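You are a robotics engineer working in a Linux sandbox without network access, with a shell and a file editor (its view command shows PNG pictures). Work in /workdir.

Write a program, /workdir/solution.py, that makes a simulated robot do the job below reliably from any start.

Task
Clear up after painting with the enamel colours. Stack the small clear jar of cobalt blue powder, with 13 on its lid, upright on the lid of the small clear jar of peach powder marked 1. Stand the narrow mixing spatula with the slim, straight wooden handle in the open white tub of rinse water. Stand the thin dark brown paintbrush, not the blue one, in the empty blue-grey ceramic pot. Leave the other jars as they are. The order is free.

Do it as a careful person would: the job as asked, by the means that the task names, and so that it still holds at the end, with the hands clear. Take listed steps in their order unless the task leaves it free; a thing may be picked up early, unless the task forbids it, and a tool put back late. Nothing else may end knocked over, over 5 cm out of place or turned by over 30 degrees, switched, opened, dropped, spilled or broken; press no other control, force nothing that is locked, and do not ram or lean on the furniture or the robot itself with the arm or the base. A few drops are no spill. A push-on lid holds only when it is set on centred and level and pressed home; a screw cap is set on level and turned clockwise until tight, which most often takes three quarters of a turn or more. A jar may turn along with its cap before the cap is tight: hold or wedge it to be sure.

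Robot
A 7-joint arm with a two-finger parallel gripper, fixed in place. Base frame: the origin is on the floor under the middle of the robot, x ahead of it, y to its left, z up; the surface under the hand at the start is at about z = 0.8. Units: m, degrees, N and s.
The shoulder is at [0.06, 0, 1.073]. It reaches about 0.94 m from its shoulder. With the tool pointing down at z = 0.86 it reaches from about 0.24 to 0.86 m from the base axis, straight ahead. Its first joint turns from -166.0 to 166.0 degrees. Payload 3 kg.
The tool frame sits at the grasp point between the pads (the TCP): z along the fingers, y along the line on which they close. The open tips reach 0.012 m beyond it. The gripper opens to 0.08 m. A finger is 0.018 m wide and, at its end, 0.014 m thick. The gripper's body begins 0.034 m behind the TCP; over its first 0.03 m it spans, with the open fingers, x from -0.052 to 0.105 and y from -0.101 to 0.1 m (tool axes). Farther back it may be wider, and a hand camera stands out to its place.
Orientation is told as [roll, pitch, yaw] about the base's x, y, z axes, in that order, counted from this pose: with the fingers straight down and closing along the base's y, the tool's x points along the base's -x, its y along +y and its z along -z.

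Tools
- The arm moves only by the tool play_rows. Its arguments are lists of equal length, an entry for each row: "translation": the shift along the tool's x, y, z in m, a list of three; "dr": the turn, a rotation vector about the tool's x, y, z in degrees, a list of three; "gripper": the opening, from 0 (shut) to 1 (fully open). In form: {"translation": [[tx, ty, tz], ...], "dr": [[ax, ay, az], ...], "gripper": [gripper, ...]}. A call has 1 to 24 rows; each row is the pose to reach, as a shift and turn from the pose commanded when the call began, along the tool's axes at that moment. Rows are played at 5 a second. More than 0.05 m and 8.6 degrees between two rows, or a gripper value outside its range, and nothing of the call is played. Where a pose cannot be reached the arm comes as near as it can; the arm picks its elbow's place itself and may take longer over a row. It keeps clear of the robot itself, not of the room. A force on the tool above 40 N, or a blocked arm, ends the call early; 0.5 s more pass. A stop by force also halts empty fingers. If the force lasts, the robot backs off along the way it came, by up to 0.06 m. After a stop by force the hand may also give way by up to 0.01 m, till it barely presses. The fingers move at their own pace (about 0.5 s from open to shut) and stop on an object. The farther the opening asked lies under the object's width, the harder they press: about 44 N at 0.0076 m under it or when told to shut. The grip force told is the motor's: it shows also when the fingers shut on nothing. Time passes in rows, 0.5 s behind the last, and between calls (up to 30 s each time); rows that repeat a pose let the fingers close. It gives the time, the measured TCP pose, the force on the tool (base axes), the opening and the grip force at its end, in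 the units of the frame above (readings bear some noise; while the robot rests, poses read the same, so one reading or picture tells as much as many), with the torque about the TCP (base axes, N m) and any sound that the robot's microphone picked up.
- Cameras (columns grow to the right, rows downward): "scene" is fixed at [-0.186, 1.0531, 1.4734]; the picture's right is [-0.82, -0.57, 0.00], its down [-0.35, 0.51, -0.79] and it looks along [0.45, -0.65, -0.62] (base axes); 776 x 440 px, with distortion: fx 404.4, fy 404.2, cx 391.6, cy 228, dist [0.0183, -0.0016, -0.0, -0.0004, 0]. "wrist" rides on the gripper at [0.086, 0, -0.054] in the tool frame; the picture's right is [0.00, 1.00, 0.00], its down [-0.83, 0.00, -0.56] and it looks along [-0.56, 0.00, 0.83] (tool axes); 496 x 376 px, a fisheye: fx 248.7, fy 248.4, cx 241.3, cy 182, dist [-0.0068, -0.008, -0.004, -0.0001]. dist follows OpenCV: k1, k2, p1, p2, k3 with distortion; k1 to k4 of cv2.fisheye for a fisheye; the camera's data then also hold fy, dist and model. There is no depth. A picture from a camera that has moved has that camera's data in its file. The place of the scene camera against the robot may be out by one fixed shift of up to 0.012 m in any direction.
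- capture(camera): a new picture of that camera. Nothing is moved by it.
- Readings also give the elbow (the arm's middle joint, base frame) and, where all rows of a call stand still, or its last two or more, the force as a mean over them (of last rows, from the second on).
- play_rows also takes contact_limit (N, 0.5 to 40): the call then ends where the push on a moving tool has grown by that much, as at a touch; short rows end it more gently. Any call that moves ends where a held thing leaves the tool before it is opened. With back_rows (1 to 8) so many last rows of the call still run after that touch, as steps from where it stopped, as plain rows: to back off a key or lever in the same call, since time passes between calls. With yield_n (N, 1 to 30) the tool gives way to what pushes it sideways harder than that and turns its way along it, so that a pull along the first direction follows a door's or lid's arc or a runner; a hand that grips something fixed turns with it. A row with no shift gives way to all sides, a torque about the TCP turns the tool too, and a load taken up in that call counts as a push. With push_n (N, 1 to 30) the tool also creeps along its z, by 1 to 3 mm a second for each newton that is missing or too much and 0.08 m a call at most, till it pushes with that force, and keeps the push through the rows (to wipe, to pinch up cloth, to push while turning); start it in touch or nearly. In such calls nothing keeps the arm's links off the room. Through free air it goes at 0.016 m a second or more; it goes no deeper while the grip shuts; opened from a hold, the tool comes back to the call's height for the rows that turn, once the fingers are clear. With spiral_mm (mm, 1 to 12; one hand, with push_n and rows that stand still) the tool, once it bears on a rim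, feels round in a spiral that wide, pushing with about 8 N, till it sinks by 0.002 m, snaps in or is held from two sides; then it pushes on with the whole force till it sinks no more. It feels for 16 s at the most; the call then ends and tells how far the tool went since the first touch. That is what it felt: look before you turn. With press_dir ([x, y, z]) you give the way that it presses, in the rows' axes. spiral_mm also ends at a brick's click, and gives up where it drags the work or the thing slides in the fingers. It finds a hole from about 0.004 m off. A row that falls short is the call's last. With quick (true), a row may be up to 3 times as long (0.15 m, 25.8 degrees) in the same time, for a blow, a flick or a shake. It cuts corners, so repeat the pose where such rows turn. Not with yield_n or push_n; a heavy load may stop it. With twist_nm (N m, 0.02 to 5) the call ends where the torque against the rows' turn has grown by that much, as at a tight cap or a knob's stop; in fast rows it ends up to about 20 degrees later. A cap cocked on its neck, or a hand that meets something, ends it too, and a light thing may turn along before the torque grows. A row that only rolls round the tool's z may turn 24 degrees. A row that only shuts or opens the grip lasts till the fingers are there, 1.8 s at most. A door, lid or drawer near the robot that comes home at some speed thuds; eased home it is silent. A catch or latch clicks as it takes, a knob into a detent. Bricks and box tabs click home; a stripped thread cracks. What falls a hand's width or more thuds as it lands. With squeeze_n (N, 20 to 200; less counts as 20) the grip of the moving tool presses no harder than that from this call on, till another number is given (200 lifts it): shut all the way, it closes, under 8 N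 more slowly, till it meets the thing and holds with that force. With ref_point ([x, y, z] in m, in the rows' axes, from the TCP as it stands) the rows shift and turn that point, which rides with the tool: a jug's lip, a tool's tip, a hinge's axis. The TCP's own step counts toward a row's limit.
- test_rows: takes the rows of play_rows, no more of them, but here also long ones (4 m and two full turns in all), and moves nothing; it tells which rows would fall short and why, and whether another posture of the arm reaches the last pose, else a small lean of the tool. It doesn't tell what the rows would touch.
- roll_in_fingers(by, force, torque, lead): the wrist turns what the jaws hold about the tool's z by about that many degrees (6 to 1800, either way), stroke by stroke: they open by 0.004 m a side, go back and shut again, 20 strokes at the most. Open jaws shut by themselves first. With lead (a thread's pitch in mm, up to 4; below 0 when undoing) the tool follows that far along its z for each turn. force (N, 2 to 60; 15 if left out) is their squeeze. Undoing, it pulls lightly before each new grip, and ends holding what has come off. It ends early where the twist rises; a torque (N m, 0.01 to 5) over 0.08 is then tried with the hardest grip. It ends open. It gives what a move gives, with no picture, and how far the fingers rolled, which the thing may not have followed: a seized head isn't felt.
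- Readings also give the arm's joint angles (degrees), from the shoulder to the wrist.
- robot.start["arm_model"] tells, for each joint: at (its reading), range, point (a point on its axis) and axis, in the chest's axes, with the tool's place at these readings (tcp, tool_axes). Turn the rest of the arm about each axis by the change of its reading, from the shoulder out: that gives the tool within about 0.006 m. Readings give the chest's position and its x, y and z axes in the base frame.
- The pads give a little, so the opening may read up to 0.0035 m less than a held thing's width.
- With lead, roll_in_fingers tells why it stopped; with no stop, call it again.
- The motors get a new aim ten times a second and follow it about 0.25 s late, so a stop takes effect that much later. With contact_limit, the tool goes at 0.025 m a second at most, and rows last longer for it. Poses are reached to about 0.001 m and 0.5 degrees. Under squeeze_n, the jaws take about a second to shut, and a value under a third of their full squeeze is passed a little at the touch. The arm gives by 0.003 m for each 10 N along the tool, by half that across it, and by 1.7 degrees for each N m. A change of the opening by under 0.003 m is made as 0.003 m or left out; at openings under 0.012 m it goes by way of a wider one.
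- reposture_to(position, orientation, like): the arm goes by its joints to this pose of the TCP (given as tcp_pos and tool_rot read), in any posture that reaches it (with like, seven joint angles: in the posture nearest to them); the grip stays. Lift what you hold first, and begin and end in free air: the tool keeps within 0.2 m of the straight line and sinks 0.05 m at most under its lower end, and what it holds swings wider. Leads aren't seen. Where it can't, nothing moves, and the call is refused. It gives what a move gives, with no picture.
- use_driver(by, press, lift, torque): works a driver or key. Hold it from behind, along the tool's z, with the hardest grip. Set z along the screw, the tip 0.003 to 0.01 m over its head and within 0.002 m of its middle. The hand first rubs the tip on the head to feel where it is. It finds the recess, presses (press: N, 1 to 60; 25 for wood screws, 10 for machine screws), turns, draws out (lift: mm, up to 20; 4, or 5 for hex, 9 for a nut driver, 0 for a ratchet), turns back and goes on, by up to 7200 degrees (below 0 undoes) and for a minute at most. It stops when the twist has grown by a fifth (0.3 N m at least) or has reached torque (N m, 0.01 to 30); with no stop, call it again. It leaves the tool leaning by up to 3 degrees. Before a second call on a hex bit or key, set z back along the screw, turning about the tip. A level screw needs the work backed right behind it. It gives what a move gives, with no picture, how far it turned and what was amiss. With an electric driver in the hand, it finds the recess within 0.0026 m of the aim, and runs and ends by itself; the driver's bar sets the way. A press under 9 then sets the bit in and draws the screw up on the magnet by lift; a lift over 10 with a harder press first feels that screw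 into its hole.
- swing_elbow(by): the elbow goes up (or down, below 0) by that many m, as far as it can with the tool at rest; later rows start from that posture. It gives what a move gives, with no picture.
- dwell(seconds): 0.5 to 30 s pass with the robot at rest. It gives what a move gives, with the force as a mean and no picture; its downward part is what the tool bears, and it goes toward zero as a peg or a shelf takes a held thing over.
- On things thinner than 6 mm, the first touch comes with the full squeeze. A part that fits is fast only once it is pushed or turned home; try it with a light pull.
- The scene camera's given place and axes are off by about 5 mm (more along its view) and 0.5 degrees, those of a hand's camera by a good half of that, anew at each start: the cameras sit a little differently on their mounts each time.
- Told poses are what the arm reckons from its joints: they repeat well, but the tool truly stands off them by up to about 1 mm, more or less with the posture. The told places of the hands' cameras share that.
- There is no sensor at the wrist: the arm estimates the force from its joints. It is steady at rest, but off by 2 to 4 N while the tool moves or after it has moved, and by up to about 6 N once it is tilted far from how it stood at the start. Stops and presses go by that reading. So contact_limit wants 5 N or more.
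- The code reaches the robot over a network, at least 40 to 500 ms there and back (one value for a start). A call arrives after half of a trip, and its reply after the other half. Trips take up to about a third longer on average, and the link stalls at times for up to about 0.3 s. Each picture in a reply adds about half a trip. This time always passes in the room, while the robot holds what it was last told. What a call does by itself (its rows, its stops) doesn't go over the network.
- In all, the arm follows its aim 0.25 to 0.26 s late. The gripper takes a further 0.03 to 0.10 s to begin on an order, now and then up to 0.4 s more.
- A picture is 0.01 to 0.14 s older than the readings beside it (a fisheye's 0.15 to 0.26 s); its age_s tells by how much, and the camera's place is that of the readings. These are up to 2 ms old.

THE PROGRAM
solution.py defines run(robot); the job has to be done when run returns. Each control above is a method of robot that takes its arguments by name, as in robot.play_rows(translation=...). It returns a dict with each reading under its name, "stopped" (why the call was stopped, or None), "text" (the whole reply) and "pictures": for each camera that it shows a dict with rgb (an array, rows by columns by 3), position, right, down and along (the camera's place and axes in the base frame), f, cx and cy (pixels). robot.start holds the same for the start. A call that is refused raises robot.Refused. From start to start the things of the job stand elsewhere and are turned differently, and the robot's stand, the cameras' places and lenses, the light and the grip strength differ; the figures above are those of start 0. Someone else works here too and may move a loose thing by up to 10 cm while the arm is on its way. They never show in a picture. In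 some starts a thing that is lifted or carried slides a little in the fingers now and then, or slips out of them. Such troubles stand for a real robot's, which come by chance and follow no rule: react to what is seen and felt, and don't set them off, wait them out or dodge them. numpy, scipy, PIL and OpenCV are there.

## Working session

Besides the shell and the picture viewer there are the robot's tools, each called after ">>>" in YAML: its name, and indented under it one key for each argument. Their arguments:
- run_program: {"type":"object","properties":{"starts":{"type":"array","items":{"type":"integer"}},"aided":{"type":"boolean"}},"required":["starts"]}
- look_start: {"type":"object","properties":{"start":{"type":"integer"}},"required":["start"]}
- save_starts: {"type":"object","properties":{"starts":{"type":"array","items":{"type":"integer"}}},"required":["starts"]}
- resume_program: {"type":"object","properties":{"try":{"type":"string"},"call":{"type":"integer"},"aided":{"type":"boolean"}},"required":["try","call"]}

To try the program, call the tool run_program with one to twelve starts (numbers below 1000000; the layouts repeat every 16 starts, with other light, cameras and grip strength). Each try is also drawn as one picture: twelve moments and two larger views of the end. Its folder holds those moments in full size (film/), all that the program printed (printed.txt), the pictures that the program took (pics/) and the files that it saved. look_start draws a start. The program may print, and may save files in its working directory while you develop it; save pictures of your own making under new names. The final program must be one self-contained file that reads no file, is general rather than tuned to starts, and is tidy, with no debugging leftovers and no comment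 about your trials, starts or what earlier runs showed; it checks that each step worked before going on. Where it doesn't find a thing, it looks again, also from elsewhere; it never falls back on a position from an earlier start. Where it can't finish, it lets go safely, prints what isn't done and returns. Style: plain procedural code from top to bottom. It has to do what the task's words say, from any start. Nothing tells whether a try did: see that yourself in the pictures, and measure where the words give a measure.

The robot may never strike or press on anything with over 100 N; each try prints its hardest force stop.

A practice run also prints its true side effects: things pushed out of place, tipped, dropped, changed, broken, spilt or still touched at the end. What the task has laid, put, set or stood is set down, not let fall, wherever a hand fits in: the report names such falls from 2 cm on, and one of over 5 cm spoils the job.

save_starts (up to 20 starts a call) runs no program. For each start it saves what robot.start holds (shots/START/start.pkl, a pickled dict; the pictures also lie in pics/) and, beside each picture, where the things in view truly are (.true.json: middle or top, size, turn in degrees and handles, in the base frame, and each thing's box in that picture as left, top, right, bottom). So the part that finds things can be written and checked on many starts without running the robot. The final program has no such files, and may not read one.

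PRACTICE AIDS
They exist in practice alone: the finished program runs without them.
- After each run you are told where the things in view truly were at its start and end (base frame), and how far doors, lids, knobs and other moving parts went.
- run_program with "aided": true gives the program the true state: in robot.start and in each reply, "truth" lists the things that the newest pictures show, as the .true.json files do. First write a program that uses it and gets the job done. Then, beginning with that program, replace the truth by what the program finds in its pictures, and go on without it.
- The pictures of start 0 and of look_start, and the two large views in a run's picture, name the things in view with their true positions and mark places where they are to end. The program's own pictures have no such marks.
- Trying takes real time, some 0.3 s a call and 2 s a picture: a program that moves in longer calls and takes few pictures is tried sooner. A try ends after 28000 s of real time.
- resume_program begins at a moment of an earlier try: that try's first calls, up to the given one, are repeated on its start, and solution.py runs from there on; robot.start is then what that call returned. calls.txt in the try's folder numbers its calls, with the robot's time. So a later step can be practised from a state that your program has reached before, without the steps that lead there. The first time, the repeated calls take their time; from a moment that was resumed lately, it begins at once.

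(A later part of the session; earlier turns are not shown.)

```bash
cd /workdir; cat dev/main.py | sed -n 420,1000p
```

```text
    score, joint, yaw = search_stick(kind, view, guess, 0.16)
    if score < 0.65:
        return None
    joint, yaw = align_stick(kind, view, joint, yaw)
    if kind is SPATULA:
        if np.percentile(strip_of(view, joint, yaw, -0.058, -0.005, 0.003)[..., WOOD], 10) < 0.25:
            return None
        other_end = align_stick(kind, view, joint + kind.handle[0] * heading(yaw), yaw + 180)
        joint, yaw = max((joint, yaw), other_end, key=lambda end: blade_evidence(view, *end))
    return stick_place(kind, joint, yaw)


def free_widths(view, point, yaw, half):
    """The bare table to the right and left of a stick that takes up half to each side of a point."""
    colours = cv2.GaussianBlur(colours_at(view, patch(point, yaw, 0.012, 0.06, 0.001)), (3, 3), 0.6)
    rough = np.nan_to_num(np.hypot(*np.gradient(colours, axis=(0, 1)))).max((1, 2)) > 0.08
    first = int(half / 0.001) + 5
    bare = np.array([np.argmax(np.r_[side[first:], True]) for side in (rough[60::-1], rough[60:])])
    return 0.001 * (first + bare + 1) - half


def standing_evidence(kind, view, top):
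    """For many ways of leaning in the holder: how clearly the stick's handle shows where it passes the rim."""
    leanings = itertools.product(range(0, 360, 4), np.arange(0.15, 0.8, 0.15), range(-60, 61, 15))
    ways = np.array([[top + (kind.holder.lip - kind.width / 2) * heading(side), UP + lean * heading(side + swerve)]
                     for side, lean, swerve in leanings])
    line = ways[:, :1] + np.linspace(-0.008, 0.02, 8)[:, None] * ways[:, 1:]
    flank = np.cross(line - view['at'], ways[:, 1:])
    flank *= 1.2 * kind.width / np.linalg.norm(flank, axis=-1, keepdims=True)
    middle, left, right = [features(colours_at(view, line + side * flank)) @ kind.mark for side in (0, 1, -1)]
    return np.nan_to_num(np.percentile(middle - np.maximum(left, right), 25, axis=1))


def fit_held_stick(kind, view, holds):
    """Fits the outline of the stick in the fingers. Gives the best of the holds, and how well it shows along FAN."""
    eye = (view['at'] - view['tool_at']) @ view['tool_axes']
    rays = np.c_[np.sin(FAN), np.full_like(FAN, -eye[1] / 0.09), np.cos(FAN)][:, None]
    rays = rays + np.outer(np.arange(-100, 101), [0, 0.001, 0])
    colours = np.exp(colours_at(dict(view, gap=OPEN), view['at'] + rays @ view['tool_axes'].T))
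    slopes = cv2.blur(ndimage.gaussian_filter1d(colours, 2, axis=1, order=1), (1, 9))
    edges = np.nan_to_num(np.linalg.norm(slopes, axis=-1))
    edges /= ndimage.maximum_filter1d(edges, 25, axis=1) + 0.4
    edges = 0.85 * ndimage.maximum_filter1d(edges, kind.bevel, axis=1) + 0.15 * edges

    slant, reach = np.radians(holds[:, :1]), holds[:, 1:]
    x, _, z = PINCH - eye
    distance = (z * np.cos(slant) - x * np.sin(slant)) / np.cos(slant + FAN)
    from_end = reach - (z * np.sin(FAN) - x * np.cos(FAN)) / np.cos(slant + FAN)
    outline = min(kind.outlines, key=lambda widths: abs(widths[-1] - view['gap'] - 0.0006))
    half = np.clip(np.interp(from_end, kind.stations, outline) / distance / 0.002, 3, 65).round().astype(int)
    expected = (from_end > 0) & (edges.max(1) > 0)
    doubt = ((reach[:, 0] - reach.mean()) / 0.004) ** 2
    fits = []
    for near, swerve in itertools.product(range(86, 115), range(-20, 21, 4)):
        line = np.linspace(near, near + swerve, len(FAN)).round().astype(int)[:, None]
        pairs = np.mean([np.take_along_axis(edges, line + side * np.arange(66), 1) for side in (-1, 1)], 0)
        shown = pairs[np.arange(len(FAN)), half]
        scores = ((shown - 0.5) * expected).sum(1) - doubt
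        best = scores.argmax()
        fits.append((scores[best], holds[best], np.ma.array(shown[best], mask=~expected[best])))
    return max(fits, key=lambda fit: fit[0])[1:]


def dips_into(kind, view, top, hold):
    """Tells whether the holder is in its place, with the held stick seen in its mouth but not before its wall."""
    ahead = heading(bearing(view['tool_axes'][:, 1]) - 90)
    rims = (top + np.outer([1, -1], kind.holder.lip * ahead) - view['at']) @ view['tool_axes']
    far, near = np.arctan2(rims[:, 0], rims[:, 2])
    shown = fit_held_stick(kind, view, hold[None])[1]
    mouth, wall = [part.filled(0).sum() / (part.count() + 3)
                   for part in (shown[(FAN > far + 0.025) & (FAN < near - 0.025)], shown[FAN > near + 0.025])]
    return mouth > 0.47 and wall < 0.62 and ring_map(view, top, kind.holder.lip, 0.008, 0.001)[0].max() > 0.3


# SPOT gives rough guesses from a survey; FIND gives an exact place, or None, from one close view.
SPOT = {'holder': spot_holder, 'jar': spot_jar, 'stick': spot_stick}
FIND = {'holder': find_holder, 'jar': find_jar, 'stick': find_stick}


# ---------------------------------------------------------------- moving

def take_reading(job, reply, commanded=None):
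    """Notes what the robot reads, and the pose and roll that the next rows count from."""
    yaw, roll, tilt = Rotation.from_euler('xyz', reply['tool_rot'], degrees=True).as_euler('ZXY', degrees=True)
    job.point, job.axes, job.gap = np.array(reply['tcp_pos']), axes_of(yaw, tilt, roll), reply['finger_gap']
    if commanded is None:
        commanded = np.r_[job.point, job.pose[3] + (yaw - job.pose[3] + 180) % 360 - 180, tilt, roll]
    job.pose, job.roll = commanded[:5], commanded[5]


def move(job, goal, opening=None, pace=0.03, **limits):
    """Goes straight to a point or pose, by pace in each row. Tells whether it got there."""
    job.opening = job.opening if opening is None else opening
    start, goal = np.r_[job.pose, job.roll], np.r_[goal, job.pose[len(goal):], 0]
    way = goal - start
    count = int(max(np.linalg.norm(way[:3]) / pace, np.linalg.norm(way[3:]) / 7)) + 1
    poses = np.linspace(start, goal, count + 1)
    for first in range(0, count, 23):
        start, *rows = poses[first:first + 24]
        rows.append(rows[-1])
        axes = axes_of(*start[3:])
        turns = Rotation.from_matrix([axes.T @ axes_of(*row[3:]) for row in rows])
        reply = job.robot.play_rows(translation=((rows - start)[:, :3] @ axes).tolist(),
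                                    dr=turns.as_rotvec(degrees=True).tolist(),
                                    gripper=[float(job.opening / OPEN)] * len(rows), **limits)
        if reply['stopped'] or 'out of reach' in reply['text']:
            take_reading(job, reply)
            return False
        take_reading(job, reply, rows[-1])
    return True


def shut(job, force):
    move(job, job.pose, 0, squeeze_n=force)
    move(job, job.pose)
    move(job, job.pose)


def rise(job, z):
    if job.pose[2] < min(z, CRUISE) - 0.005:
        move(job, at_height(job.pose, min(z, CRUISE)), pace=0.02)
    if job.pose[2] < z - 0.005:
        move(job, within_reach(at_height(job.pose, z)))


def travel(job, pose):
    """Goes to a pose in free air: straight if it is near and the way is clear, else over the top of everything."""
    near = apart(pose, job.pose) < 0.15 and abs(pose[3] - job.pose[3]) < 100
    if near and job.pose[2] > 0.9 and clearance_on_way(job, pose) > 0.02:
        return move(job, pose)
    rise(job, HIGH)
    above = within_reach(at_height(pose, max(pose[2], HIGH)))
    ahead = azimuth(above)
    orientation = Rotation.from_matrix(axes_of(*pose[3:]) @ TOOL_DOWN).as_euler('xyz', degrees=True)
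    posture = np.array([ahead, 25, 0, 85, 0, 70, np.clip(ahead - pose[3], -200, 110)])
    try:
        reply = job.robot.reposture_to(position=above[:3].tolist(), orientation=orientation.tolist(),
                                       like=posture.tolist())
    except job.robot.Refused:
        return False
    take_reading(job, reply, None if reply['stopped'] else np.r_[above, 0])
    return not reply['stopped'] and move(job, pose)


# ---------------------------------------------------------------- looking

def snapshot(job):
    picture = job.robot.capture(camera='wrist')['pictures']['wrist']
    return dict(picture, tool_at=job.point, tool_axes=job.axes, gap=job.gap)


def look(job):
    return view_of(job, snapshot(job))


def look_at(job, target, distance, turn):
    """Takes a view of a point from as nearly above as the arm reaches, turned by so much from straight ahead."""
    yaw = azimuth(target) + turn
    sight = CAMERA_AXES @ [0.35 if job.opening == 0 else 0, 0, 1]
    for tilt in range(20, -41, -5):
        pose = make_pose(target[:3] - axes_of(yaw, tilt) @ (CAMERA_AT + distance * sight), yaw, tilt)
        pose[2] = max(pose[2], 0.91)
        if reachable(pose):
            break
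    while clearance(job, within_reach(pose)) < 0.035:
        pose[2] += 0.01
    travel(job, within_reach(pose))
    return look(job)


def survey(job, spread, stands):
    """Takes pictures along an arc over the table, by turns from each stand."""
    shots = []
    for ahead, (radius, z, tilt) in zip(job.aim + np.arange(-spread, spread + 1, 10), itertools.cycle(stands)):
        if travel(job, make_pose(at_height(SHOULDER + radius * heading(ahead), z), ahead, tilt)):
            shots.append(snapshot(job))
    return shots


def note(job, kind, place):
    job.places[kind.name] = place
    if kind.sort == 'holder':
        job.tall[kind.name] = (place, kind.radius)


def close_in(job, kind, guess):
    """Looks round a guess from several sides, until two views agree on where the thing is."""
    sightings = []
    for count, turn in enumerate((-30, 30, 0, -60, 60)):
        if count == 2 and not sightings:
            break
        view = look_at(job, guess, VIEW_DISTANCE[kind.sort], turn)
        place = FIND[kind.sort](kind, view, guess)
        if place is None:
            continue
        for earlier, earlier_view in sightings:
            if np.linalg.norm(place - earlier) < AGREEMENT[kind.sort]:
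                job.close_views = [earlier_view, view]
                return (place + earlier) / 2
        sightings.append((place, view))
        guess = place
    return None


def guesses_for(job, kind):
    """Where to look for a thing: where it last was, where the survey shows it, then where new surveys do."""
    if kind.name in job.places:
        yield job.places[kind.name]
    for search in (None, CLOSE_SURVEY, WIDE_SURVEY):
        if search:
            job.views = [view_of(job, shot) for shot in survey(job, *search)] or job.views
        tried = []
        for guess in SPOT[kind.sort](kind, job.views):
            new = all(apart(guess, other) > 0.03 for other in tried)
            if new and len(tried) < 4 and 0.25 < apart(guess, SHOULDER) < 0.95:
                tried.append(guess)
                yield guess


def locate(job, kind):
    for guess in guesses_for(job, kind):
        place = close_in(job, kind, guess)
        if place is not None:
            note(job, kind, place)
            return place
    print(f'The {kind.name} was not found.')
    return None


def look_again(job, kind):
    """Looks for a thing from where the hand is. Tells whether it is still where it was.

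    A thing that is located anew time after time, yet never shows from here, is in the end taken to be there.
    """
    before = job.places[kind.name]
    place = FIND[kind.sort](kind, look(job), before)
    if place is None:
        job.unseen[kind.name] += 1
        return job.unseen[kind.name] > 4
    still = np.linalg.norm(place - before) < 1.5 * AGREEMENT[kind.sort]
    if kind.sort == 'stick' or not still:
        note(job, kind, place)
    return still


# ---------------------------------------------------------------- standing a stick in its holder

def plan_stick_grip(job, kind, view):
    """Chooses a grip with room for the hand, the fingers and the swing of the stick as a skew grip shuts on it.

    Gives its pose and the opening to go down with.
    """
    middle, tip = job.places[kind.name].reshape(2, 3)
    yaw = bearing(tip - middle)
    grips = np.roll(kind.grips, -job.blocked[kind.name])
    swings = np.degrees(np.min([free_widths(view, tip - back * heading(yaw), yaw, kind.width / 2) / (grips.max() - back)
                                for back in (0.01, 0.035, 0.06)], 0))
    plans = []
    for (rank, grip), skew, tilt in itertools.product(enumerate(grips), range(-40, 41, 8), (15, 25)):
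        point = tip - grip * heading(yaw)
        hand_yaw = yaw + 180 + skew
        half = kind.width / 2 + 0.011 * np.tan(np.radians(abs(skew)))
        free = free_widths(view, point, hand_yaw, half)
        right, left = np.where(free < FINGER - 0.002, 0.003, np.clip((free - FINGER - 0.001) / 2.5, 0.0012, 0.005))
        point += (left - right) / 2 * heading(hand_yaw + 90) + (0.015 - kind.height) * UP
        pose = make_pose(point, hand_yaw, tilt)
        cost = (0.2 * rank + abs(skew) / 8 + 1.5 * (tilt > 15) + 200 * np.maximum(FINGER + 0.007 - free, 0).sum()
                + 1000 * max(0.010 - clearance(job, pose), 0) + 100 * (not reachable(at_height(pose, pose[2] + 0.05)))
                + 0.1 * max(abs(skew) - swings[int(skew > 0)], 0))
        plans.append((cost, pose, 2 * half + left + right))
    return min(plans, key=lambda plan: plan[0])[1:]


def holds_stick(job, kind):
    return 0.002 < job.gap < kind.width + 0.003


def take_stick(job, kind):
    """Takes the stick near its upper end. Gives how it is held, or None if it is not."""
    pose, _ = plan_stick_grip(job, kind, job.close_views[-1])
    if not (travel(job, within_reach(at_height(pose, CRUISE))) and look_again(job, kind)):
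        return None
    above = look(job)
    pose, _ = plan_stick_grip(job, kind, above)
    move(job, within_reach(at_height(pose, CRUISE)), 0.05)
    if not (move(job, pose[:3] + 0.04 * UP, pace=0.005, contact_limit=10) and look_again(job, kind)):
        return None
    pose, opening = plan_stick_grip(job, kind, above)
    if clearance_on_way(job, at_height(pose, job.pose[2])) < 0.003:
        return None
    move(job, at_height(pose, job.pose[2]), opening, pace=0.01)
    if move(job, pose[:3] + 0.004 * UP, pace=0.002, contact_limit=8):
        move(job, pose[:3] - 0.003 * UP, pace=0.0007, contact_limit=6)
    if job.pose[2] > pose[2] + 0.0025:
        job.blocked[kind.name] += 1
        if job.blocked[kind.name] < 4 or job.pose[2] > pose[2] + 0.03:
            return None
    move(job, job.pose[:3] + 0.0005 * UP)

    # The jaws first shut slowly, to swing the stick into line without flicking it, and then take a firm grip.
    shut(job, 20)
    move(job, job.pose, kind.width + 0.006)
    shut(job, 200)
    if not holds_stick(job, kind):
        move(job, job.pose, opening)
        return None
    job.origin = job.pose
    hold = np.array([job.pose[4], apart(job.places[kind.name][3:], job.pose[:3] + job.axes @ PINCH)])
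    move(job, job.pose[:3] + 0.025 * UP, pace=0.008)
    move(job, within_reach(at_height(job.pose, CRUISE + 0.04)), pace=0.02)
    return hold if holds_stick(job, kind) else None


def sight_holder(job, kind, yaw):
    """With the stick in hand, makes sure of where its holder stands now."""
    for side in (1, -1):
        top = job.places[kind.holder.name]
        beside = top - 0.04 * heading(yaw) + side * 0.065 * heading(yaw + 90)
        move(job, within_reach(make_pose(at_height(beside, 1.0), yaw, 0)), pace=0.025)
        if not holds_stick(job, kind):
            return False
        if look_again(job, kind.holder):
            return True
    return locate(job, kind.holder) is not None and holds_stick(job, kind)


def stick_pose(hold, point, yaw, back):
    """The pose that holds a stick leaning a little away from the hand, with its end so far short of a point."""
    slant, reach = hold
    tilt = max(slant - 75, -65)
    end = PINCH + reach * heading(slant)[[0, 2, 1]]
    return make_pose(point - back * heading(yaw) - axes_of(yaw, tilt) @ end, yaw, tilt)


def insert_stick(job, kind, hold, turn):
    """Turns the stick nearly upright and lowers it into its holder. Tells whether its end rests on the bottom."""
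    holder = kind.holder
    yaw = azimuth(job.places[holder.name]) + turn
    if not sight_holder(job, kind, yaw):
        return False
    top = job.places[holder.name]

    # The stick may have turned or slid in the fingers, so the aim is corrected until a new look changes it no more.
    holds = np.array(list(itertools.product(range(5, 76), hold[1] + np.linspace(-0.012, 0.012, 17))))
    for _ in range(3):
        if not (move(job, stick_pose(hold, top + 0.035 * UP, yaw, 0.005), pace=0.02) and holds_stick(job, kind)):
            return False
        earlier, hold = hold, fit_held_stick(kind, look(job), holds)[0]
        if abs(hold[0] - earlier[0]) < 4:
            break
    if abs(hold[0] - earlier[0]) > 12:
        return False

    # The stick is first dipped so far that the camera sees the holder's mouth, and only then lowered to the bottom.
    over = stick_pose(hold, top + 0.02 * UP, yaw, 0.005)
    dipped = stick_pose(hold, top - np.clip(hold[1] - 0.085, 0.03, 0.06) * UP, yaw, 0.008)
    bottom = stick_pose(hold, at_height(top, holder.floor), yaw, 0.012)
    if move(job, over, pace=0.01) and move(job, dipped, pace=0.004, contact_limit=6):
        seen = dips_into(kind, look(job), top, hold)
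        job.unseen[kind.name] += not seen
        if seen or job.unseen[kind.name] > 6:
            if move(job, bottom[:3] + 0.012 * UP, pace=0.004, contact_limit=6):
                move(job, bottom[:3] - 0.012 * UP, pace=0.0015, contact_limit=6)
            if abs(job.pose[2] - bottom[2]) < 0.018 and holds_stick(job, kind):
                return True
    move(job, at_height(job.pose, over[2] + 0.025), pace=0.01)
    return False


def lay_back(job, opening):
    """Sets what is held down where it was taken from."""
    if job.pose[2] > CRUISE:
        move(job, within_reach(at_height(job.origin, CRUISE + 0.03)), pace=0.02)
    else:
        move(job, at_height(job.origin, job.pose[2]), pace=0.01, contact_limit=8)
    move(job, job.origin[:3] + 0.006 * UP, pace=0.004, contact_limit=8)
    move(job, job.origin[:3] - 0.002 * UP, pace=0.0007, contact_limit=6)
    move(job, job.pose, opening)


def stand_stick(job, kind):
    """One try at standing a stick in its holder. Tells whether its things were found."""
    if locate(job, kind.holder) is None or locate(job, kind) is None:
        return False
    hold = take_stick(job, kind)
    if hold is None:
        return True
    for turn in (60, 80, 45):
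        inserted = insert_stick(job, kind, hold, turn)
        if inserted:
            move(job, at_height(job.pose, max(job.pose[2] + 0.001, kind.holder.top + 0.017)), pace=0.005)
            move(job, job.pose, kind.width + 0.016)
            move(job, job.pose[:3] - 0.05 * job.axes[:, 2] + 0.02 * UP, pace=0.02)
        if inserted or not holds_stick(job, kind):
            # Until a look tells, the stick may stand in the holder or have slipped out near here.
            top = job.places[kind.holder.name]
            job.tall[kind.name] = (at_height(top, kind.holder.floor + 0.95 * kind.length), 0.45 * kind.length)
            job.places[kind.name] = np.tile(at_height(job.point, TABLE + kind.height), 2)
            move(job, within_reach(np.r_[at_height(job.pose[:3], HIGH), job.pose[3], -20]))
            return True
    lay_back(job, kind.width + 0.005)
    return True


def stick_stands(job, kind):
    """Tells whether the stick is seen to stand out of its holder, rather than to be missing or to lie on its rim."""
    if kind.name not in job.tall:
        return False
    top = job.places[kind.holder.name]
    views = [look_at(job, top, 0.26, turn) for turn in (-30, 30, 0)]
    if np.median([standing_evidence(kind, view, top) for view in views], 0).max() > 0.25:
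        lying = [find_stick(kind, view, top + kind.height * UP) for view in views]
        if any(place is None for place in lying) or np.linalg.norm(np.ptp(lying, axis=0)) > 0.006:
            return True
        note(job, kind, lying[-1])
    del job.tall[kind.name]
    return False


# ---------------------------------------------------------------- stacking the jars

def plan_jar_grip(job, lid, others):
    """Chooses the yaw and offset that leave most room for the fingers and the hand, with jar 1 in view."""
    base = job.places[PEACH.name]
    plans = []
    for yaw, shift in itertools.product(range(0, 360, 2), np.linspace(-0.003, 0.003, 5)):
        pose = make_pose(lid - 0.0045 * UP + shift * heading(yaw), yaw, 0)
        along, across = np.abs((others - shift * heading(yaw)) @ np.transpose([heading(yaw), heading(yaw + 90)])).T
        room = np.hypot(np.maximum(along - 0.009, 0), np.maximum(np.abs(across - 0.031) - FINGER / 2, 0)) - JAR_RADIUS
        cost = (-1000 * room.min(initial=0.008) + 300 * abs(shift) + 1000 * max(0.012 - clearance(job, pose), 0)
                + 0.5 * (heading(yaw) @ (base - lid) > 0) + 0.001 * abs(pose[3] - azimuth(pose) - 45))
        plans.append((cost, pose))
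    return min(plans, key=lambda plan: plan[0])[1]


def holds_jar(job):
    return abs(job.gap - 2 * JAR_RADIUS) < 0.006


def take_jar(job, lid, others):
    """Takes jar 13 and lifts it just over the lids. Gives its foot in the tool's axes, or None if it is not held."""
    pose = plan_jar_grip(job, lid, others)
    pose[3] += (0, 6, -6)[job.blocked[COBALT.name] % 3]
    if not (travel(job, at_height(pose, 0.915)) and move(job, job.pose, 0.06)
            and move(job, pose[:3] + 0.04 * UP, pace=0.005, contact_limit=10) and look_again(job, COBALT)):
        return None
    move(job, job.pose, 0.048)
    if not move(job, pose, pace=0.002, contact_limit=6):
        job.blocked[COBALT.name] += 1
        return None
    shut(job, 25)
    if not holds_jar(job):
        move(job, job.pose, 0.048)
        return None
    job.origin = job.pose
    held = axes_of(*job.pose[3:]).T @ (lid - JAR_HEIGHT * UP - job.pose[:3]) * [1, 0, 1]
    move(job, job.pose[:3] + 0.028 * UP, pace=0.006)
    return held if holds_jar(job) else None


def carry_jar(job, pose):
    """Carries the jar to a pose just over the lids, or higher where the hand has to pass something tall."""
    if clearance_on_way(job, pose) < min(0.01, clearance(job, pose) - 0.001):
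        if not (move(job, at_height(job.pose, 0.865), pace=0.008) and move(job, at_height(pose, 0.865), pace=0.012)):
            return False
    return move(job, pose, pace=0.005, contact_limit=8) and holds_jar(job)


def sight_base(job):
    """With jar 13 in hand, makes sure of where jar 1 stands now."""
    for _ in range(2):
        if look_again(job, PEACH):
            return True
        base = job.places[PEACH.name]
        away = bearing(job.pose[:3] - base)
        poses = [make_pose(at_height(base + 0.07 * heading(yaw), z), yaw, 0)
                 for z in (job.pose[2], 0.865) for yaw in away + np.r_[0, 30, -30, 60, -60]]
        if not carry_jar(job, max(poses, key=lambda pose: min(clearance(job, pose), 0.012))):
            return False
    return look_again(job, PEACH)


def set_jar_down(job, held):
    """Sets the jar down on jar 1. Tells whether it came to rest at the height of that lid."""
    base = job.places[PEACH.name]
    poses = [make_pose(base - axes_of(yaw, 0) @ held, yaw, 0) for yaw in job.pose[3] + np.arange(-180, 180, 5)]
    pose = max(poses, key=lambda pose: min(clearance(job, pose), 0.02) - 2e-5 * abs(pose[3] - job.pose[3]))
    over = at_height(pose, pose[2] + 0.008)
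    if carry_jar(job, over) and not move(job, pose[:3] - 0.008 * UP, pace=0.001, contact_limit=6):
        return holds_jar(job)
    move(job, at_height(job.pose, over[2] + 0.005), pace=0.005)
    return False


def stack_jar(job, kind):
    """One try at stacking jar 13 on jar 1. Tells whether both were found."""
    job.tall.pop(kind.name, None)
    lid = locate(job, kind)
    if lid is None:
        return False
    others = neighbours(job.close_views, lid)
    covers_base = PEACH.name in job.places and apart(lid, job.places[PEACH.name]) < 1.7 * JAR_RADIUS
    if not covers_base and locate(job, PEACH) is None:
        return False
    held = take_jar(job, lid, others)
    if held is None:
        return True
    if sight_base(job) and set_jar_down(job, held):
        move(job, job.pose, 0.044)
        move(job, job.pose[:3] - 0.002 * UP, pace=0.001, contact_limit=6)
        move(job, job.pose, 0.054)
        move(job, job.pose[:3] + 0.03 * UP, pace=0.006)
        job.places[kind.name] = job.places[PEACH.name] + JAR_HEIGHT * UP
        job.tall[kind.name] = (job.places[kind.name], JAR_RADIUS)
    elif holds_jar(job):
        lay_back(job, 0.048)
    return True


def jar_is_stacked(job, kind):
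    """Tells whether lid 13 is seen one jar above the place of lid 1."""
    if kind.name not in job.tall:
        return False
    lid = locate(job, kind)
    return lid is not None and np.linalg.norm(lid - JAR_HEIGHT * UP - job.places[PEACH.name]) < 0.005


# ---------------------------------------------------------------- the job

def work_at(job, kind, work, is_done):
    """Tries a step until a look shows that it holds."""
    for _ in range(10):
        if is_done(job, kind):
            return True
        found = work(job, kind)
        rise(job, CRUISE)
        move(job, job.pose, OPEN)
        if not found:
            return False
    return is_done(job, kind)


def run(robot):
    job = SimpleNamespace(robot=robot, pose=np.zeros(5), opening=OPEN, places={}, tall={},
                          blocked=Counter(), unseen=Counter())
    take_reading(job, robot.start)

    # The fixed camera is aimed at the work, which tells where to begin the search.
    scene = robot.start['pictures']['scene']
    watched = scene['position'] + scene['along'] * (TABLE - scene['position'][2]) / scene['along'][2]
    job.aim = np.clip(azimuth(watched), -45, 45)
    shots = survey(job, *FIRST_SURVEY)
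    job.mount, job.cast = camera_mount(shots), colour_cast(shots)
    job.views = [view_of(job, shot) for shot in shots]
    locate(job, POT)

    # The brush comes last, as it stands tallest. The second round checks that each step still holds.
    steps = [('stand the spatula in the tub of rinse water', SPATULA, stand_stick, stick_stands),
             ('stack jar 13 on jar 1', COBALT, stack_jar, jar_is_stacked),
             ('stand the brush in the pot', BRUSH, stand_stick, stick_stands)]
    for _ in range(2):
        left = [words for words, *step in steps if not work_at(job, *step)]
    rise(job, HIGH + 0.05)
    print('Not done: ' + '; '.join(left) + '.' if left else 'All three steps are done and checked.')
```

```bash
cd /workdir; ls runs | tail -50; cat dev/logwrap.py; cat dev/logwrap2.py; cat dev/faults4.py; cat dev/s2.sh; cat dev/t19.py
```

```text
016_start89
016_start90
016_start91
017_start100
017_start101
017_start102
017_start103
017_start92
017_start93
017_start94
017_start95
017_start96
017_start97
017_start98
017_start99
018_start94
018_start97
019_start97
020_start97
021_start130
021_start131
021_start134
021_start135
021_start139
021_start141
022_start147
022_start152
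022_start153
023_start147
023_start152
023_start153
024_start130
024_start131
024_start134
024_start135
024_start139
024_start141
024_start147
024_start152
025_start130
025_start131
025_start134
026_start100
026_start101
026_start131
026_start134
026_start147
026_start92
026_start96
026_start97


# ---------------- development wrapper ----------------
import builtins, pickle, inspect, traceback, time
_T={}; _LOG=[]; _S={}
_KEY=('cobalt blue powder jar','peach powder jar','mixing spatula','rinse water tub','fine brush','brush pot')
def dbg(*a):
    with open('log.txt','a') as f: builtins.print(*a,file=f)
def print(*a):
    builtins.print(*a); dbg('PRINT',*a)
def _where():
    return '/'.join(f'{f.function}:{f.lineno}' for f in reversed(inspect.stack(0)[2:12]) if f.function not in('run','_run','<module>','call','_where','<lambda>','_run_code','_run_module_as_main','move','g','work_at','<listcomp>','look','snapshot'))
def _note(r,tag):
    s=_S['r']; held=s['finger_gap']<0.042 and s['grasp_force']>10
    for t in r.get('truth') or []:
        n=t['name']
        if n=='jar lid' or 'paper' in n: continue
        R=Rotation.from_euler('xyz',s['tool_rot'],degrees=True).as_matrix()@np.diag([-1,1,-1.]); loc=R.T@(np.array(t['centre'])-s['tcp_pos'])
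        if held and n in _KEY[::2] and np.linalg.norm(loc)<0.08:
            dbg('      held',n,np.round(loc*1000,1),'yaw',t.get('yaw'),'tilt',t.get('tilt'),t['foot_top_z'])
        elif n in _T and np.linalg.norm(np.subtract(t['centre'],_T[n]['centre']))>0.0025:
            dbg('      MOVED',n,_T[n]['centre'],_T[n].get('yaw'),'->',t['centre'],t.get('yaw'),t.get('tilt'))
        _T[n]=t
class _Proxy:
    def __init__(s,robot): s._r=robot; s.start=robot.start; s.Refused=robot.Refused; _S['r']=robot.start; _note(robot.start,'start')
    def __getattr__(s,name):
        def call(**kw):
            tag=_where()
            try: r=getattr(s._r,name)(**kw)
            except s.Refused as e: dbg('REFUSED',name,tag,e); raise
            if 'tcp_pos' in r:
                _S['r']=r
                dbg(f"{r['clock']:6.1f} {name[:5]} {tag[-70:]} p{np.round(r['tcp_pos'],4)} r{np.round(r['tool_rot'],0)} g{r['finger_gap']:.4f}/{r['grasp_force']:.0f} f{np.round(r['force'],0)} q{np.round(r['joint angles'],0)}".replace('. ',' ').replace('  ',' '))
                x=[l for l in r['text'].split('\n') if any(w in l for w in('stopped','reach','sound','heard','short','left'))]
                if r['stopped'] or x: dbg('   !!',r['stopped'],x)
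            _note(r,tag)
            if name=='capture':
                dbg(f'   pic {len(_LOG)} {tag[-70:]}')
                _LOG.append(dict(tag=tag,cam=kw['camera'],pic=r['pictures'][kw['camera']],truth=r.get('truth'),known=dict(_T),state={k:v for k,v in _S['r'].items() if k not in('pictures','truth')}))
            return r
        return call
_run=run
def run(robot):
    t0=time.process_time()
    try: _run(_Proxy(robot))
    except Exception: builtins.print(traceback.format_exc()); dbg(traceback.format_exc())
    finally:
        pickle.dump(_LOG,open('log.pkl','wb'))
        for n in _KEY: dbg('END',_T.get(n))
        dbg('cpu',time.process_time()-t0)

def _truth_place(kind):
    t=_T.get(kind.name)
    if t is None: return None
    c=np.array(t['centre'])
    if kind.sort=='stick':
        y=t.get('yaw',0)+(180 if kind is BRUSH else 0); return np.r_[c,c+heading(y)*kind.length/2]
    return at_height(c,t['foot_top_z'][1]+(0.002 if kind.sort=='jar' else 0))
def _wrap_find(f):
    def g(kind,view,guess):
        p=f(kind,view,guess); t=_truth_place(kind)
        dbg('      FIND',kind.name,None if p is None else np.round(p,4),'err',None if p is None or t is None else np.round((p-t)*1000,1))
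        if _LOG: _LOG[-1].setdefault('finds',[]).append((kind.name,guess,p))
        return p
    return g
for _k in FIND: FIND[_k]=_wrap_find(FIND[_k])
def _trace(name):
    f=globals()[name]
    def g(*a,**k):
        r=f(*a,**k); dbg('    >>',name,[x.name for x in a if hasattr(x,'name')],np.round(r,4) if isinstance(r,np.ndarray) else r); return r
    globals()[name]=g
for _n in ('plan_stick_grip','plan_jar_grip','neighbours','take_stick','insert_stick','sight_holder','stick_stands','take_jar','sight_base','set_jar_down','jar_is_stacked','look_again','locate','lay_back'): _trace(_n)
_ss=search_stick
def search_stick(kind,view,centre,half):
    r=_ss(kind,view,centre,half); dbg('      score %.2f'%r[0],np.round(r[1],3),r[2]); return r
_rm=ring_map
def ring_map(view,centre,radius,half,step):
    r=_rm(view,centre,radius,half,step)
    if half<0.2: dbg('      ring %.3f %.2f'%(half,r[0].max()))
    return r
_fh=fit_held_stick
def fit_held_stick(kind,view,holds):
    r=_fh(kind,view,holds)
    if len(holds)>1:
        t=_T.get(kind.name); e=None
        if t:
            hand=np.degrees(np.arctan2(view['tool_axes'][2,0],-view['tool_axes'][2,2])); th=t['tilt']+hand
            c=view['tool_axes'].T@(np.array(t['centre'])-view['tool_at']); tip=c+kind.length/2*heading(th)[[0,2,1]]
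            e=(round(th),np.round((PINCH+r[0][1]*heading(r[0][0])[[0,2,1]]-tip)*1000))
        dbg('      HOLD',kind.name,np.round(r[0],4),'true/err',e,'q %.2f'%r[1].mean())
    return r
_di=dips_into
def dips_into(kind,view,top,hold):
    ahead = heading(bearing(view['tool_axes'][:, 1]) - 90)
    rims = (top + np.outer([1, -1], kind.holder.lip * ahead) - view['at']) @ view['tool_axes']
    far, near = np.arctan2(rims[:, 0], rims[:, 2])
    shown = _fh(kind, view, hold[None])[1]
    v=[(round(part.filled(0).sum() / (part.count() + 3),2),part.count()) for part in (shown[(FAN > far + 0.025) & (FAN < near - 0.025)], shown[FAN > near + 0.025])]
    r=_di(kind,view,top,hold); dbg('      DIP',kind.name,[(float(a),int(b)) for a,b in v],r); return r

_F=Counter(); _rng=np.random.default_rng()
def _drop(job,what):
    dbg('PRINT fault drop',what,job.pose.round(3))
    move(job,job.pose,job.gap+0.008); move(job,job.pose[:3]+0.03*UP*(what=='jar')); move(job,job.pose,0); move(job,job.pose)
_tj=take_jar
def take_jar(job,lid,others):
    h=_tj(job,lid,others); base=job.places[PEACH.name]
    if False:
        _F['jar']=1; move(job,job.pose[:3]+_rng.uniform(0,0.9)*(base-lid),pace=0.005); _drop(job,'jar'); return None
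    return h
_ts=take_stick
def take_stick(job,kind):
    h=_ts(job,kind)
    if h is not None and not _F[kind.name]:
        _F[kind.name]=1
        top=job.places[kind.holder.name]; yaw=azimuth(top)+60
        goal=within_reach(make_pose(at_height(top-0.04*heading(yaw)+0.065*heading(yaw+90),1.0),yaw,0))
        move(job,job.pose+_rng.uniform(0.0,0.9)*(goal-job.pose)); _drop(job,kind.name)
        job.places[kind.name]=np.tile(at_height(job.point,TABLE+kind.height),2); return None
    return h
python3 dev/summ.py "$@" | python3 -c "
import sys,re
for l in sys.stdin:
    l=l.rstrip()
    m=re.search(r'HOLD.*array\(\[(.*?)\]',l)
    if m:
        e=[float(x) for x in m.group(1).split(',')]; th=int(re.search(r'err \((\d+)',l).group(1))
        if max(map(abs,e))<8 and th<24: continue
    m=re.search(r'DIP.*\[\((.*?), \d+\), \((.*?), \d+\)\] True',l)
    if m and float(m.group(1))>0.6 and float(m.group(2))<0.52: continue
    if 'All three' in l or 'look_again' in l: continue
    m=re.match(r\"\s+t (\S+) .*scores \[(.*?)\] ring (.*?\]) (.*)\",l)
    if m: l='   t %s minscore %s %s %s'%(m.group(1),min(map(float,m.group(2).split(','))),m.group(3),list(eval(m.group(4)).values()))
    print(re.sub(r'array|mixing |fine | powder jar|true/err|and_stick:\d*/','',l)[:150])
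"
import sys; sys.path.insert(0,'dev')
from ev2 import *
import main_v3
D=pickle.load(open('dev/grips.pkl','rb')); ims=[];lab=[]
for d in D:
    kind=KINDS[d['kind']]; v=dict(d['view'],log=(np.log(d['view']['rgb']+8.0)-d['cast']).astype(np.float32))
    job=SimpleNamespace(places={kind.name:d['place']},tall=d['tall'],blocked=Counter()); yaw=bearing(d['place'][3:]-d['place'][:3])
    res=[m.plan_stick_grip(job,kind,v) for m in (main_v3,main)]
    sk=[round((p[3]-yaw)%360-180) for p,o in res]
    if max(map(abs,sk))>8 or sk[0]!=sk[1]:
        print(d['run'][5:],kind.name[:4],[(s,int(p[4]),round(apart(p,d['place'][3:]),3)) for s,(p,o) in zip(sk,res)])
        im=v['rgb'].copy()
        for (p,o),col in zip(res,((255,0,0),(0,255,0))):
            g=at_height(p[:3],kind.height); r=apart(g,d['place'][3:])
            for a,b in ((g,g-r*heading(p[3])),(g+(o/2+FINGER)*heading(p[3]+90),g-(o/2+FINGER)*heading(p[3]+90))):
                px=pixels_of(v,(np.array([a,b])-v['at'])@v['axes']).round().astype(int); cv2.line(im,tuple(px[0].tolist()),tuple(px[1].tolist()),col,1)
        ims.append(im[:300,48:448]); lab.append(d['run'][5:]+' '+str(sk))
sheet(ims[:20],5,labels=lab)
```

```bash
cd /workdir; for d in runs/016_* runs/024_* runs/026_*; do echo "== $d"; grep -n "shut" $d/printed.txt | head -12 | cut -c1-200; done | head -150
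```

```text
== runs/016_start106
== runs/016_start122
== runs/016_start82
== runs/016_start83
== runs/016_start84
== runs/016_start85
== runs/016_start86
== runs/016_start87
== runs/016_start88
== runs/016_start89
== runs/016_start90
== runs/016_start91
== runs/024_start130
== runs/024_start131
== runs/024_start134
== runs/024_start135
== runs/024_start139
== runs/024_start141
== runs/024_start147
== runs/024_start152
== runs/026_start100
== runs/026_start101
== runs/026_start131
== runs/026_start134
== runs/026_start147
== runs/026_start92
== runs/026_start96
== runs/026_start97
```

```bash
cd /workdir; ls runs/026_start92; for d in runs/016_start8[2345] runs/024_start13[01] runs/026_start9[27] runs/026_start100; do echo "== $d"; grep -n "take_stick.*shut" -A1 $d/log.txt | head -16 | sed 's/ q\[.*//' | cut -c1-200; done | head -150
```

```text
calls.txt
film
film.png
log.pkl
log.txt
pics
printed.txt
solution.py
== runs/016_start82
106: 114.0 play_ stand_stick:778/take_stick:700/shut:522 p[0.3549 0.3592 0.814 ] r[-0 15 90.] g0.0092/26 f[-0 3 1.]
107-      held mixing spatula [41.1  0.5 21.4] yaw -91.0 tilt 0 [0.8, 0.808]
108: 115.1 play_ stand_stick:778/take_stick:700/shut:523 p[0.3549 0.3592 0.814 ] r[-0 15 90.] g0.0092/27 f[-0 3 1.]
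109-      held mixing spatula [41.1  0.5 21.4] yaw -91.0 tilt 0 [0.8, 0.808]
110: 116.1 play_ stand_stick:778/take_stick:700/shut:524 p[0.3549 0.3592 0.814 ] r[-0 15 90.] g0.0092/26 f[-0 3 1.]
111-      held mixing spatula [41.1  0.5 21.4] yaw -91.0 tilt 0 [0.8, 0.808]
--
284: 287.1 play_ stand_stick:778/take_stick:700/shut:522 p[0.601 0.504 0.8136] r[ 0 15 -63.] g0.0052/26 f[-2 0 1.]
285-      held fine brush [31.7  0.3 19.6] yaw -63.0 tilt 10 [0.798, 0.808]
286: 288.1 play_ stand_stick:778/take_stick:700/shut:523 p[0.601 0.504 0.8136] r[ 0 15 -63.] g0.0052/26 f[-2 0 1.]
287-      held fine brush [31.7  0.3 19.6] yaw -63.0 tilt 10 [0.798, 0.808]
288: 289.2 play_ stand_stick:778/take_stick:700/shut:524 p[0.601 0.504 0.8136] r[ 0 15 -63.] g0.0052/26 f[-2 0 1.]
289-      held fine brush [31.7  0.3 19.6] yaw -63.0 tilt 10 [0.798, 0.808]
== runs/016_start83
106: 112.8 play_ stand_stick:778/take_stick:700/shut:522 p[0.3915 0.3353 0.8143] r[ 0 15 -10.] g0.0094/21 f[-0 -1 0.]
107-      held mixing spatula [50.8  0.1 24.3] yaw 170.0 tilt 0 [0.8, 0.808]
108: 113.8 play_ stand_stick:778/take_stick:700/shut:523 p[0.3915 0.3353 0.8143] r[ 0 15 -10.] g0.0094/21 f[-0 -1 0.]
109-      held mixing spatula [50.8  0.1 24.3] yaw 170.0 tilt 0 [0.8, 0.808]
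110: 114.8 play_ stand_stick:778/take_stick:700/shut:524 p[0.3915 0.3353 0.8143] r[ 0 15 -10.] g0.0094/21 f[-0 -1 0.]
111-      held mixing spatula [50.8  0.1 24.3] yaw 170.0 tilt 0 [0.8, 0.808]
--
281: 283.5 play_ stand_stick:778/take_stick:700/shut:522 p[0.5515 0.4045 0.8143] r[ 0 15 -63.] g0.0052/21 f[-1 -1 4.]
282-      held fine brush [31.4 -0.3 20.2] yaw -63.0 tilt 9 [0.798, 0.807]
283: 284.5 play_ stand_stick:778/take_stick:700/shut:523 p[0.5515 0.4045 0.8143] r[ 0 15 -63.] g0.0052/21 f[-1 -1 4.]
284-      held fine brush [31.4 -0.3 20.2] yaw -63.0 tilt 9 [0.798, 0.807]
285: 285.5 play_ stand_stick:778/take_stick:700/shut:524 p[0.5515 0.4045 0.8143] r[ 0 15 -63.] g0.0052/21 f[-0 -1 4.]
286-      held fine brush [31.4 -0.3 20.2] yaw -63.0 tilt 9 [0.798, 0.807]
== runs/016_start84
146: 140.6 play_ stand_stick:778/take_stick:700/shut:522 p[0.503 0.485 0.8141] r[ 0 15 18.] g0.0090/36 f[-0 -2 5.]
147-      held mixing spatula [50.2 -0.4 23.9] yaw -162.0 tilt 1 [0.8, 0.808]
148: 141.5 play_ stand_stick:778/take_stick:700/shut:523 p[0.503 0.485 0.8141] r[ 0 15 18.] g0.0090/36 f[-0 -2 5.]
149-      held mixing spatula [50.2 -0.4 23.9] yaw -162.0 tilt 1 [0.8, 0.808]
150: 142.5 play_ stand_stick:778/take_stick:700/shut:524 p[0.503 0.485 0.8141] r[ 0 15 18.] g0.0090/36 f[-0 -2 5.]
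151-      held mixing spatula [50.2 -0.4 23.9] yaw -162.0 tilt 1 [0.8, 0.808]
--
319: 304.3 play_ stand_stick:778/take_stick:700/shut:522 p[0.6012 0.5041 0.8139] r[ 0 15 -63.] g0.0050/36 f[ 1 -0 5.]
320-      held fine brush [31.7  0.  19.9] yaw -63.0 tilt 9 [0.798, 0.807]
321: 305.2 play_ stand_stick:778/take_stick:700/shut:523 p[0.6012 0.5041 0.8139] r[ 0 15 -63.] g0.0050/36 f[ 1 -0 5.]
322-      held fine brush [31.7  0.  19.9] yaw -63.0 tilt 9 [0.798, 0.807]
323: 306.2 play_ stand_stick:778/take_stick:700/shut:524 p[0.6012 0.5041 0.8139] r[ 0 15 -63.] g0.0050/36 f[ 1 -0 5.]
324-      held fine brush [31.7  0.  19.9] yaw -63.0 tilt 9 [0.798, 0.807]
== runs/016_start85
111: 130.4 play_ stand_stick:778/take_stick:700/shut:522 p[0.4159 0.1648 0.8143] r[ 0 15 -82.] g0.0092/24 f[-1 3 0.]
112-      held mixing spatula [34.6 -0.2 20. ] yaw 99.0 tilt 0 [0.8, 0.808]
113: 131.5 play_ stand_stick:778/take_stick:700/shut:523 p[0.4159 0.1648 0.8143] r[ 0 15 -82.] g0.0092/24 f[-1 2 0.]
114-      held mixing spatula [34.6 -0.2 20. ] yaw 99.0 tilt 0 [0.8, 0.808]
115: 132.5 play_ stand_stick:778/take_stick:700/shut:524 p[0.4159 0.1648 0.8143] r[ 0 15 -82.] g0.0092/24 f[-1 2 -0.]
116-      held mixing spatula [34.6 -0.2 20. ] yaw 99.0 tilt 0 [0.8, 0.808]
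--
286: 309.0 play_ stand_stick:778/take_stick:700/shut:522 p[0.6517 0.4037 0.8144] r[ 0 15 -63.] g0.0051/24 f[-2 2 5.]
287-      held fine brush [32.3 -0.2 20.3] yaw -63.0 tilt 10 [0.798, 0.808]
288: 310.1 play_ stand_stick:778/take_stick:700/shut:523 p[0.6517 0.4037 0.8144] r[ 0 15 -63.] g0.0051/24 f[-2 2 5.]
289-      held fine brush [32.3 -0.2 20.3] yaw -63.0 tilt 10 [0.798, 0.808]
290: 311.1 play_ stand_stick:778/take_stick:700/shut:524 p[0.6517 0.4037 0.8144] r[ 0 15 -63.] g0.0051/24 f[-2 2 5.]
291-      held fine brush [32.3 -0.2 20.3] yaw -63.0 tilt 10 [0.798, 0.808]
== runs/024_start130
106: 128.6 play_ stand_stick:789/take_stick:979/take_stick:709/shut:531 p[0.3544 0.369 0.8143] r[-0 15 90.] g0.0090/43 f[-2 0 2.]
107-      held mixing spatula [50.4  0.2 24.3] yaw -91.0 tilt 0 [0.8, 0.808]
108: 129.8 play_ stand_stick:789/take_stick:979/take_stick:709/shut:532 p[0.3544 0.369 0.8143] r[-0 15 90.] g0.0090/43 f[-2 -0 2.]
109-      held mixing spatula [50.4  0.2 24.4] yaw -91.0 tilt 0 [0.8, 0.808]
110: 131.1 play_ stand_stick:789/take_stick:979/take_stick:709/shut:533 p[0.3544 0.369 0.8143] r[-0 15 90.] g0.0090/43 f[-2 -0 2.]
111-      held mixing spatula [50.4  0.2 24.3] yaw -91.0 tilt 0 [0.8, 0.808]
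--
169: 188.9 play_ stand_stick:789/take_stick:979/take_stick:709/shut:531 p[0.6562 0.0661 0.8143] r[ 0 15 79.] g0.0090/43 f[-3 -1 5.]
170-      held mixing spatula [33.9 -0.3 19.7] yaw -101.0 tilt 0 [0.8, 0.808]
171: 190.2 play_ stand_stick:789/take_stick:979/take_stick:709/shut:532 p[0.6562 0.0661 0.8143] r[ 0 15 79.] g0.0090/43 f[-3 -1 5.]
172-      held mixing spatula [33.9 -0.3 19.7] yaw -101.0 tilt 0 [0.8, 0.808]
173: 191.4 play_ stand_stick:789/take_stick:979/take_stick:709/shut:533 p[0.6562 0.0661 0.8143] r[ 0 15 79.] g0.0090/43 f[-3 -1 5.]
174-      held mixing spatula [33.9 -0.3 19.7] yaw -101.0 tilt 0 [0.8, 0.808]
--
398: 428.5 play_ stand_stick:789/take_stick:979/take_stick:709/shut:531 p[0.6012 0.5044 0.8144] r[ 0 15 -63.] g0.0051/43 f[-2 -3 4.]
399-      held fine brush [31.4  0.  20.1] yaw -63.0 tilt 10 [0.798, 0.808]
== runs/024_start131
108: 108.8 play_ stand_stick:789/take_stick:979/take_stick:709/shut:531 p[0.3924 0.3358 0.8145] r[ -0 15 -10.] g0.0094/21 f[ 2 0 -2.]
109-      held mixing spatula [49.8  0.5 24.3] yaw 169.0 tilt 0 [0.8, 0.808]
110: 109.9 play_ stand_stick:789/take_stick:979/take_stick:709/shut:532 p[0.3924 0.3358 0.8145] r[ -0 15 -10.] g0.0094/21 f[ 2 -0 -2.]
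111-      held mixing spatula [49.8  0.5 24.3] yaw 169.0 tilt 0 [0.8, 0.808]
112: 110.9 play_ stand_stick:789/take_stick:979/take_stick:709/shut:533 p[0.3924 0.3358 0.8145] r[ -0 15 -10.] g0.0094/21 f[ 2 0 -2.]
113-      held mixing spatula [49.8  0.5 24.3] yaw 169.0 tilt 0 [0.8, 0.808]
--
168: 157.5 play_ stand_stick:789/take_stick:979/take_stick:709/shut:531 p[ 0.6131 -0.0371 0.8144] r[ 0 15 15.] g0.0094/21 f[-0 -0 0.]
169-      held mixing spatula [34.4  0.2 19.9] yaw -165.0 tilt 1 [0.799, 0.81]
170: 158.5 play_ stand_stick:789/take_stick:979/take_stick:709/shut:532 p[ 0.6131 -0.0371 0.8144] r[ 0 15 15.] g0.0094/21 f[-0 -0 0.]
171-      held mixing spatula [34.4  0.2 19.9] yaw -165.0 tilt 1 [0.799, 0.81]
172: 159.5 play_ stand_stick:789/take_stick:979/take_stick:709/shut:533 p[ 0.6131 -0.0371 0.8144] r[ 0 15 15.] g0.0094/21 f[-0 -0 0.]
173-      held mixing spatula [34.4  0.2 19.9] yaw -165.0 tilt 1 [0.799, 0.81]
--
395: 371.7 play_ stand_stick:789/take_stick:979/take_stick:709/shut:531 p[0.5512 0.4048 0.8143] r[ 0 15 -63.] g0.0054/21 f[1 0 3.]
396-      held fine brush [31.1 -0.1 20. ] yaw -63.0 tilt 9 [0.798, 0.808]
== runs/026_start92
109: 117.5 play_ stand_stick:804/take_stick:997/take_stick:720/shut:533 p[0.3398 0.3947 0.8146] r[ -0 15 142.] g0.0094/22 f[ 0 1 -0.]
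110-      held mixing spatula [50.1  1.3 24.3] yaw -39.0 tilt 0 [0.8, 0.808]
111: 118.6 play_ stand_stick:804/take_stick:997/take_stick:720/shut:534 p[0.3398 0.3947 0.8146] r[ -0 15 142.] g0.0094/22 f[0 2 0.]
112-      held mixing spatula [50.1  1.3 24.3] yaw -39.0 tilt 0 [0.8, 0.808]
113: 119.6 play_ stand_stick:804/take_stick:997/take_stick:720/shut:535 p[0.3398 0.3947 0.8146] r[ -0 15 142.] g0.0094/22 f[ 0 1 -0.]
114-      held mixing spatula [49.5  0.5 24.1] yaw -39.0 tilt 0 [0.8, 0.808]
--
116: 121.9 play_ stand_stick:804/take_stick:997/take_stick:722/shut:533 p[0.3398 0.3947 0.8146] r[ -0 15 142.] g0.0090/36 f[ 0 1 -0.]
117-      held mixing spatula [50.1  1.3 24.3] yaw -39.0 tilt 0 [0.8, 0.808]
118: 122.8 play_ stand_stick:804/take_stick:997/take_stick:722/shut:534 p[0.3398 0.3947 0.8146] r[ -0 15 142.] g0.0090/36 f[ 0 1 -0.]
119-      held mixing spatula [49.5  0.5 24.1] yaw -39.0 tilt 0 [0.8, 0.808]
120: 123.8 play_ stand_stick:804/take_stick:997/take_stick:722/shut:535 p[0.3398 0.3947 0.8146] r[ -0 15 142.] g0.0090/36 f[ 0 1 -0.]
121-      held mixing spatula [49.5  0.5 24.1] yaw -39.0 tilt 0 [0.8, 0.808]
--
180: 173.5 play_ stand_stick:804/take_stick:997/take_stick:720/shut:533 p[0.4539 0.1374 0.8143] r[-0 15 76.] g0.0094/22 f[ 2 0 -0.]
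181-      held mixing spatula [27.7  0.6 18. ] yaw -104.0 tilt 0 [0.8, 0.808]
== runs/026_start97
111: 139.3 play_ stand_stick:804/take_stick:997/take_stick:720/shut:533 p[0.3699 0.3767 0.814 ] r[  0  15 -175.] g0.0095/21 f[-1 -2 2.]
112-      held mixing spatula [44.1 -0.1 22.2] yaw 5.0 tilt 0 [0.8, 0.808]
113: 140.6 play_ stand_stick:804/take_stick:997/take_stick:720/shut:534 p[0.3699 0.3767 0.814 ] r[  0  15 -175.] g0.0095/21 f[-1 -2 2.]
114-      held mixing spatula [44.1 -0.  22.2] yaw 5.0 tilt 0 [0.8, 0.808]
115: 141.8 play_ stand_stick:804/take_stick:997/take_stick:720/shut:535 p[0.3699 0.3767 0.814 ] r[  0  15 -175.] g0.0095/21 f[-1 -2 2.]
116-      held mixing spatula [44.1 -0.  22.2] yaw 5.0 tilt 0 [0.8, 0.808]
--
118: 144.6 play_ stand_stick:804/take_stick:997/take_stick:722/shut:533 p[0.3699 0.3767 0.814 ] r[  0  15 -175.] g0.0095/21 f[-1 -2 2.]
119-      held mixing spatula [44.1 -0.  22.2] yaw 5.0 tilt 0 [0.8, 0.808]
120: 145.9 play_ stand_stick:804/take_stick:997/take_stick:722/shut:534 p[0.3699 0.3767 0.814 ] r[  0  15 -175.] g0.0095/21 f[-1 -2 2.]
121-      held mixing spatula [44.1 -0.1 22.2] yaw 5.0 tilt 0 [0.8, 0.808]
122: 147.1 play_ stand_stick:804/take_stick:997/take_stick:722/shut:535 p[0.3699 0.3767 0.814 ] r[  0  15 -175.] g0.0095/21 f[-1 -2 2.]
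123-      held mixing spatula [44.1 -0.1 22.2] yaw 5.0 tilt 0 [0.8, 0.808]
--
184: 207.4 play_ stand_stick:804/take_stick:997/take_stick:720/shut:533 p[0.464 0.186 0.8141] r[ 0 15 118.] g0.0095/22 f[-1 -2 1.]
185-      held mixing spatula [33.8 -0.2 19.4] yaw -62.0 tilt 0 [0.8, 0.808]
== runs/026_start100
106: 131.6 play_ stand_stick:804/take_stick:997/take_stick:720/shut:533 p[0.474 0.4418 0.8144] r[ 0 15 -9.] g0.0095/19 f[ 2 -1 5.]
107-      held mixing spatula [42.3  0.  22.1] yaw 171.0 tilt 0 [0.8, 0.808]
108: 132.8 play_ stand_stick:804/take_stick:997/take_stick:720/shut:534 p[0.474 0.4418 0.8144] r[ 0 15 -9.] g0.0095/17 f[ 2 -1 5.]
109-      held mixing spatula [42.3  0.  22.1] yaw 171.0 tilt 0 [0.8, 0.808]
110: 134.0 play_ stand_stick:804/take_stick:997/take_stick:720/shut:535 p[0.474 0.4418 0.8144] r[ 0 15 -9.] g0.0095/18 f[ 2 -1 5.]
111-      held mixing spatula [42.3  0.  22.1] yaw 171.0 tilt 0 [0.8, 0.808]
--
113: 137.2 play_ stand_stick:804/take_stick:997/take_stick:722/shut:533 p[0.4739 0.4418 0.8144] r[ 0 15 -9.] g0.0092/32 f[ 1 -1 -0.]
114-      held mixing spatula [42.2  0.1 22.1] yaw 171.0 tilt 0 [0.8, 0.808]
115: 138.4 play_ stand_stick:804/take_stick:997/take_stick:722/shut:534 p[0.4739 0.4418 0.8144] r[ 0 15 -9.] g0.0092/33 f[ 2 -1 -0.]
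116-      held mixing spatula [42.2  0.1 22.1] yaw 171.0 tilt 0 [0.8, 0.808]
117: 139.6 play_ stand_stick:804/take_stick:997/take_stick:722/shut:535 p[0.4739 0.4418 0.8144] r[ 0 15 -9.] g0.0092/33 f[ 2 -1 -0.]
118-      held mixing spatula [42.2  0.1 22.1] yaw 171.0 tilt 0 [0.8, 0.808]
--
176: 196.3 play_ stand_stick:804/take_stick:997/take_stick:720/shut:533 p[0.4842 0.3953 0.8142] r[-0 15 -1.] g0.0092/20 f[ 2 -1 1.]
177-      held mixing spatula [34.2 -0.2 19.8] yaw 179.0 tilt 0 [0.8, 0.808]
```

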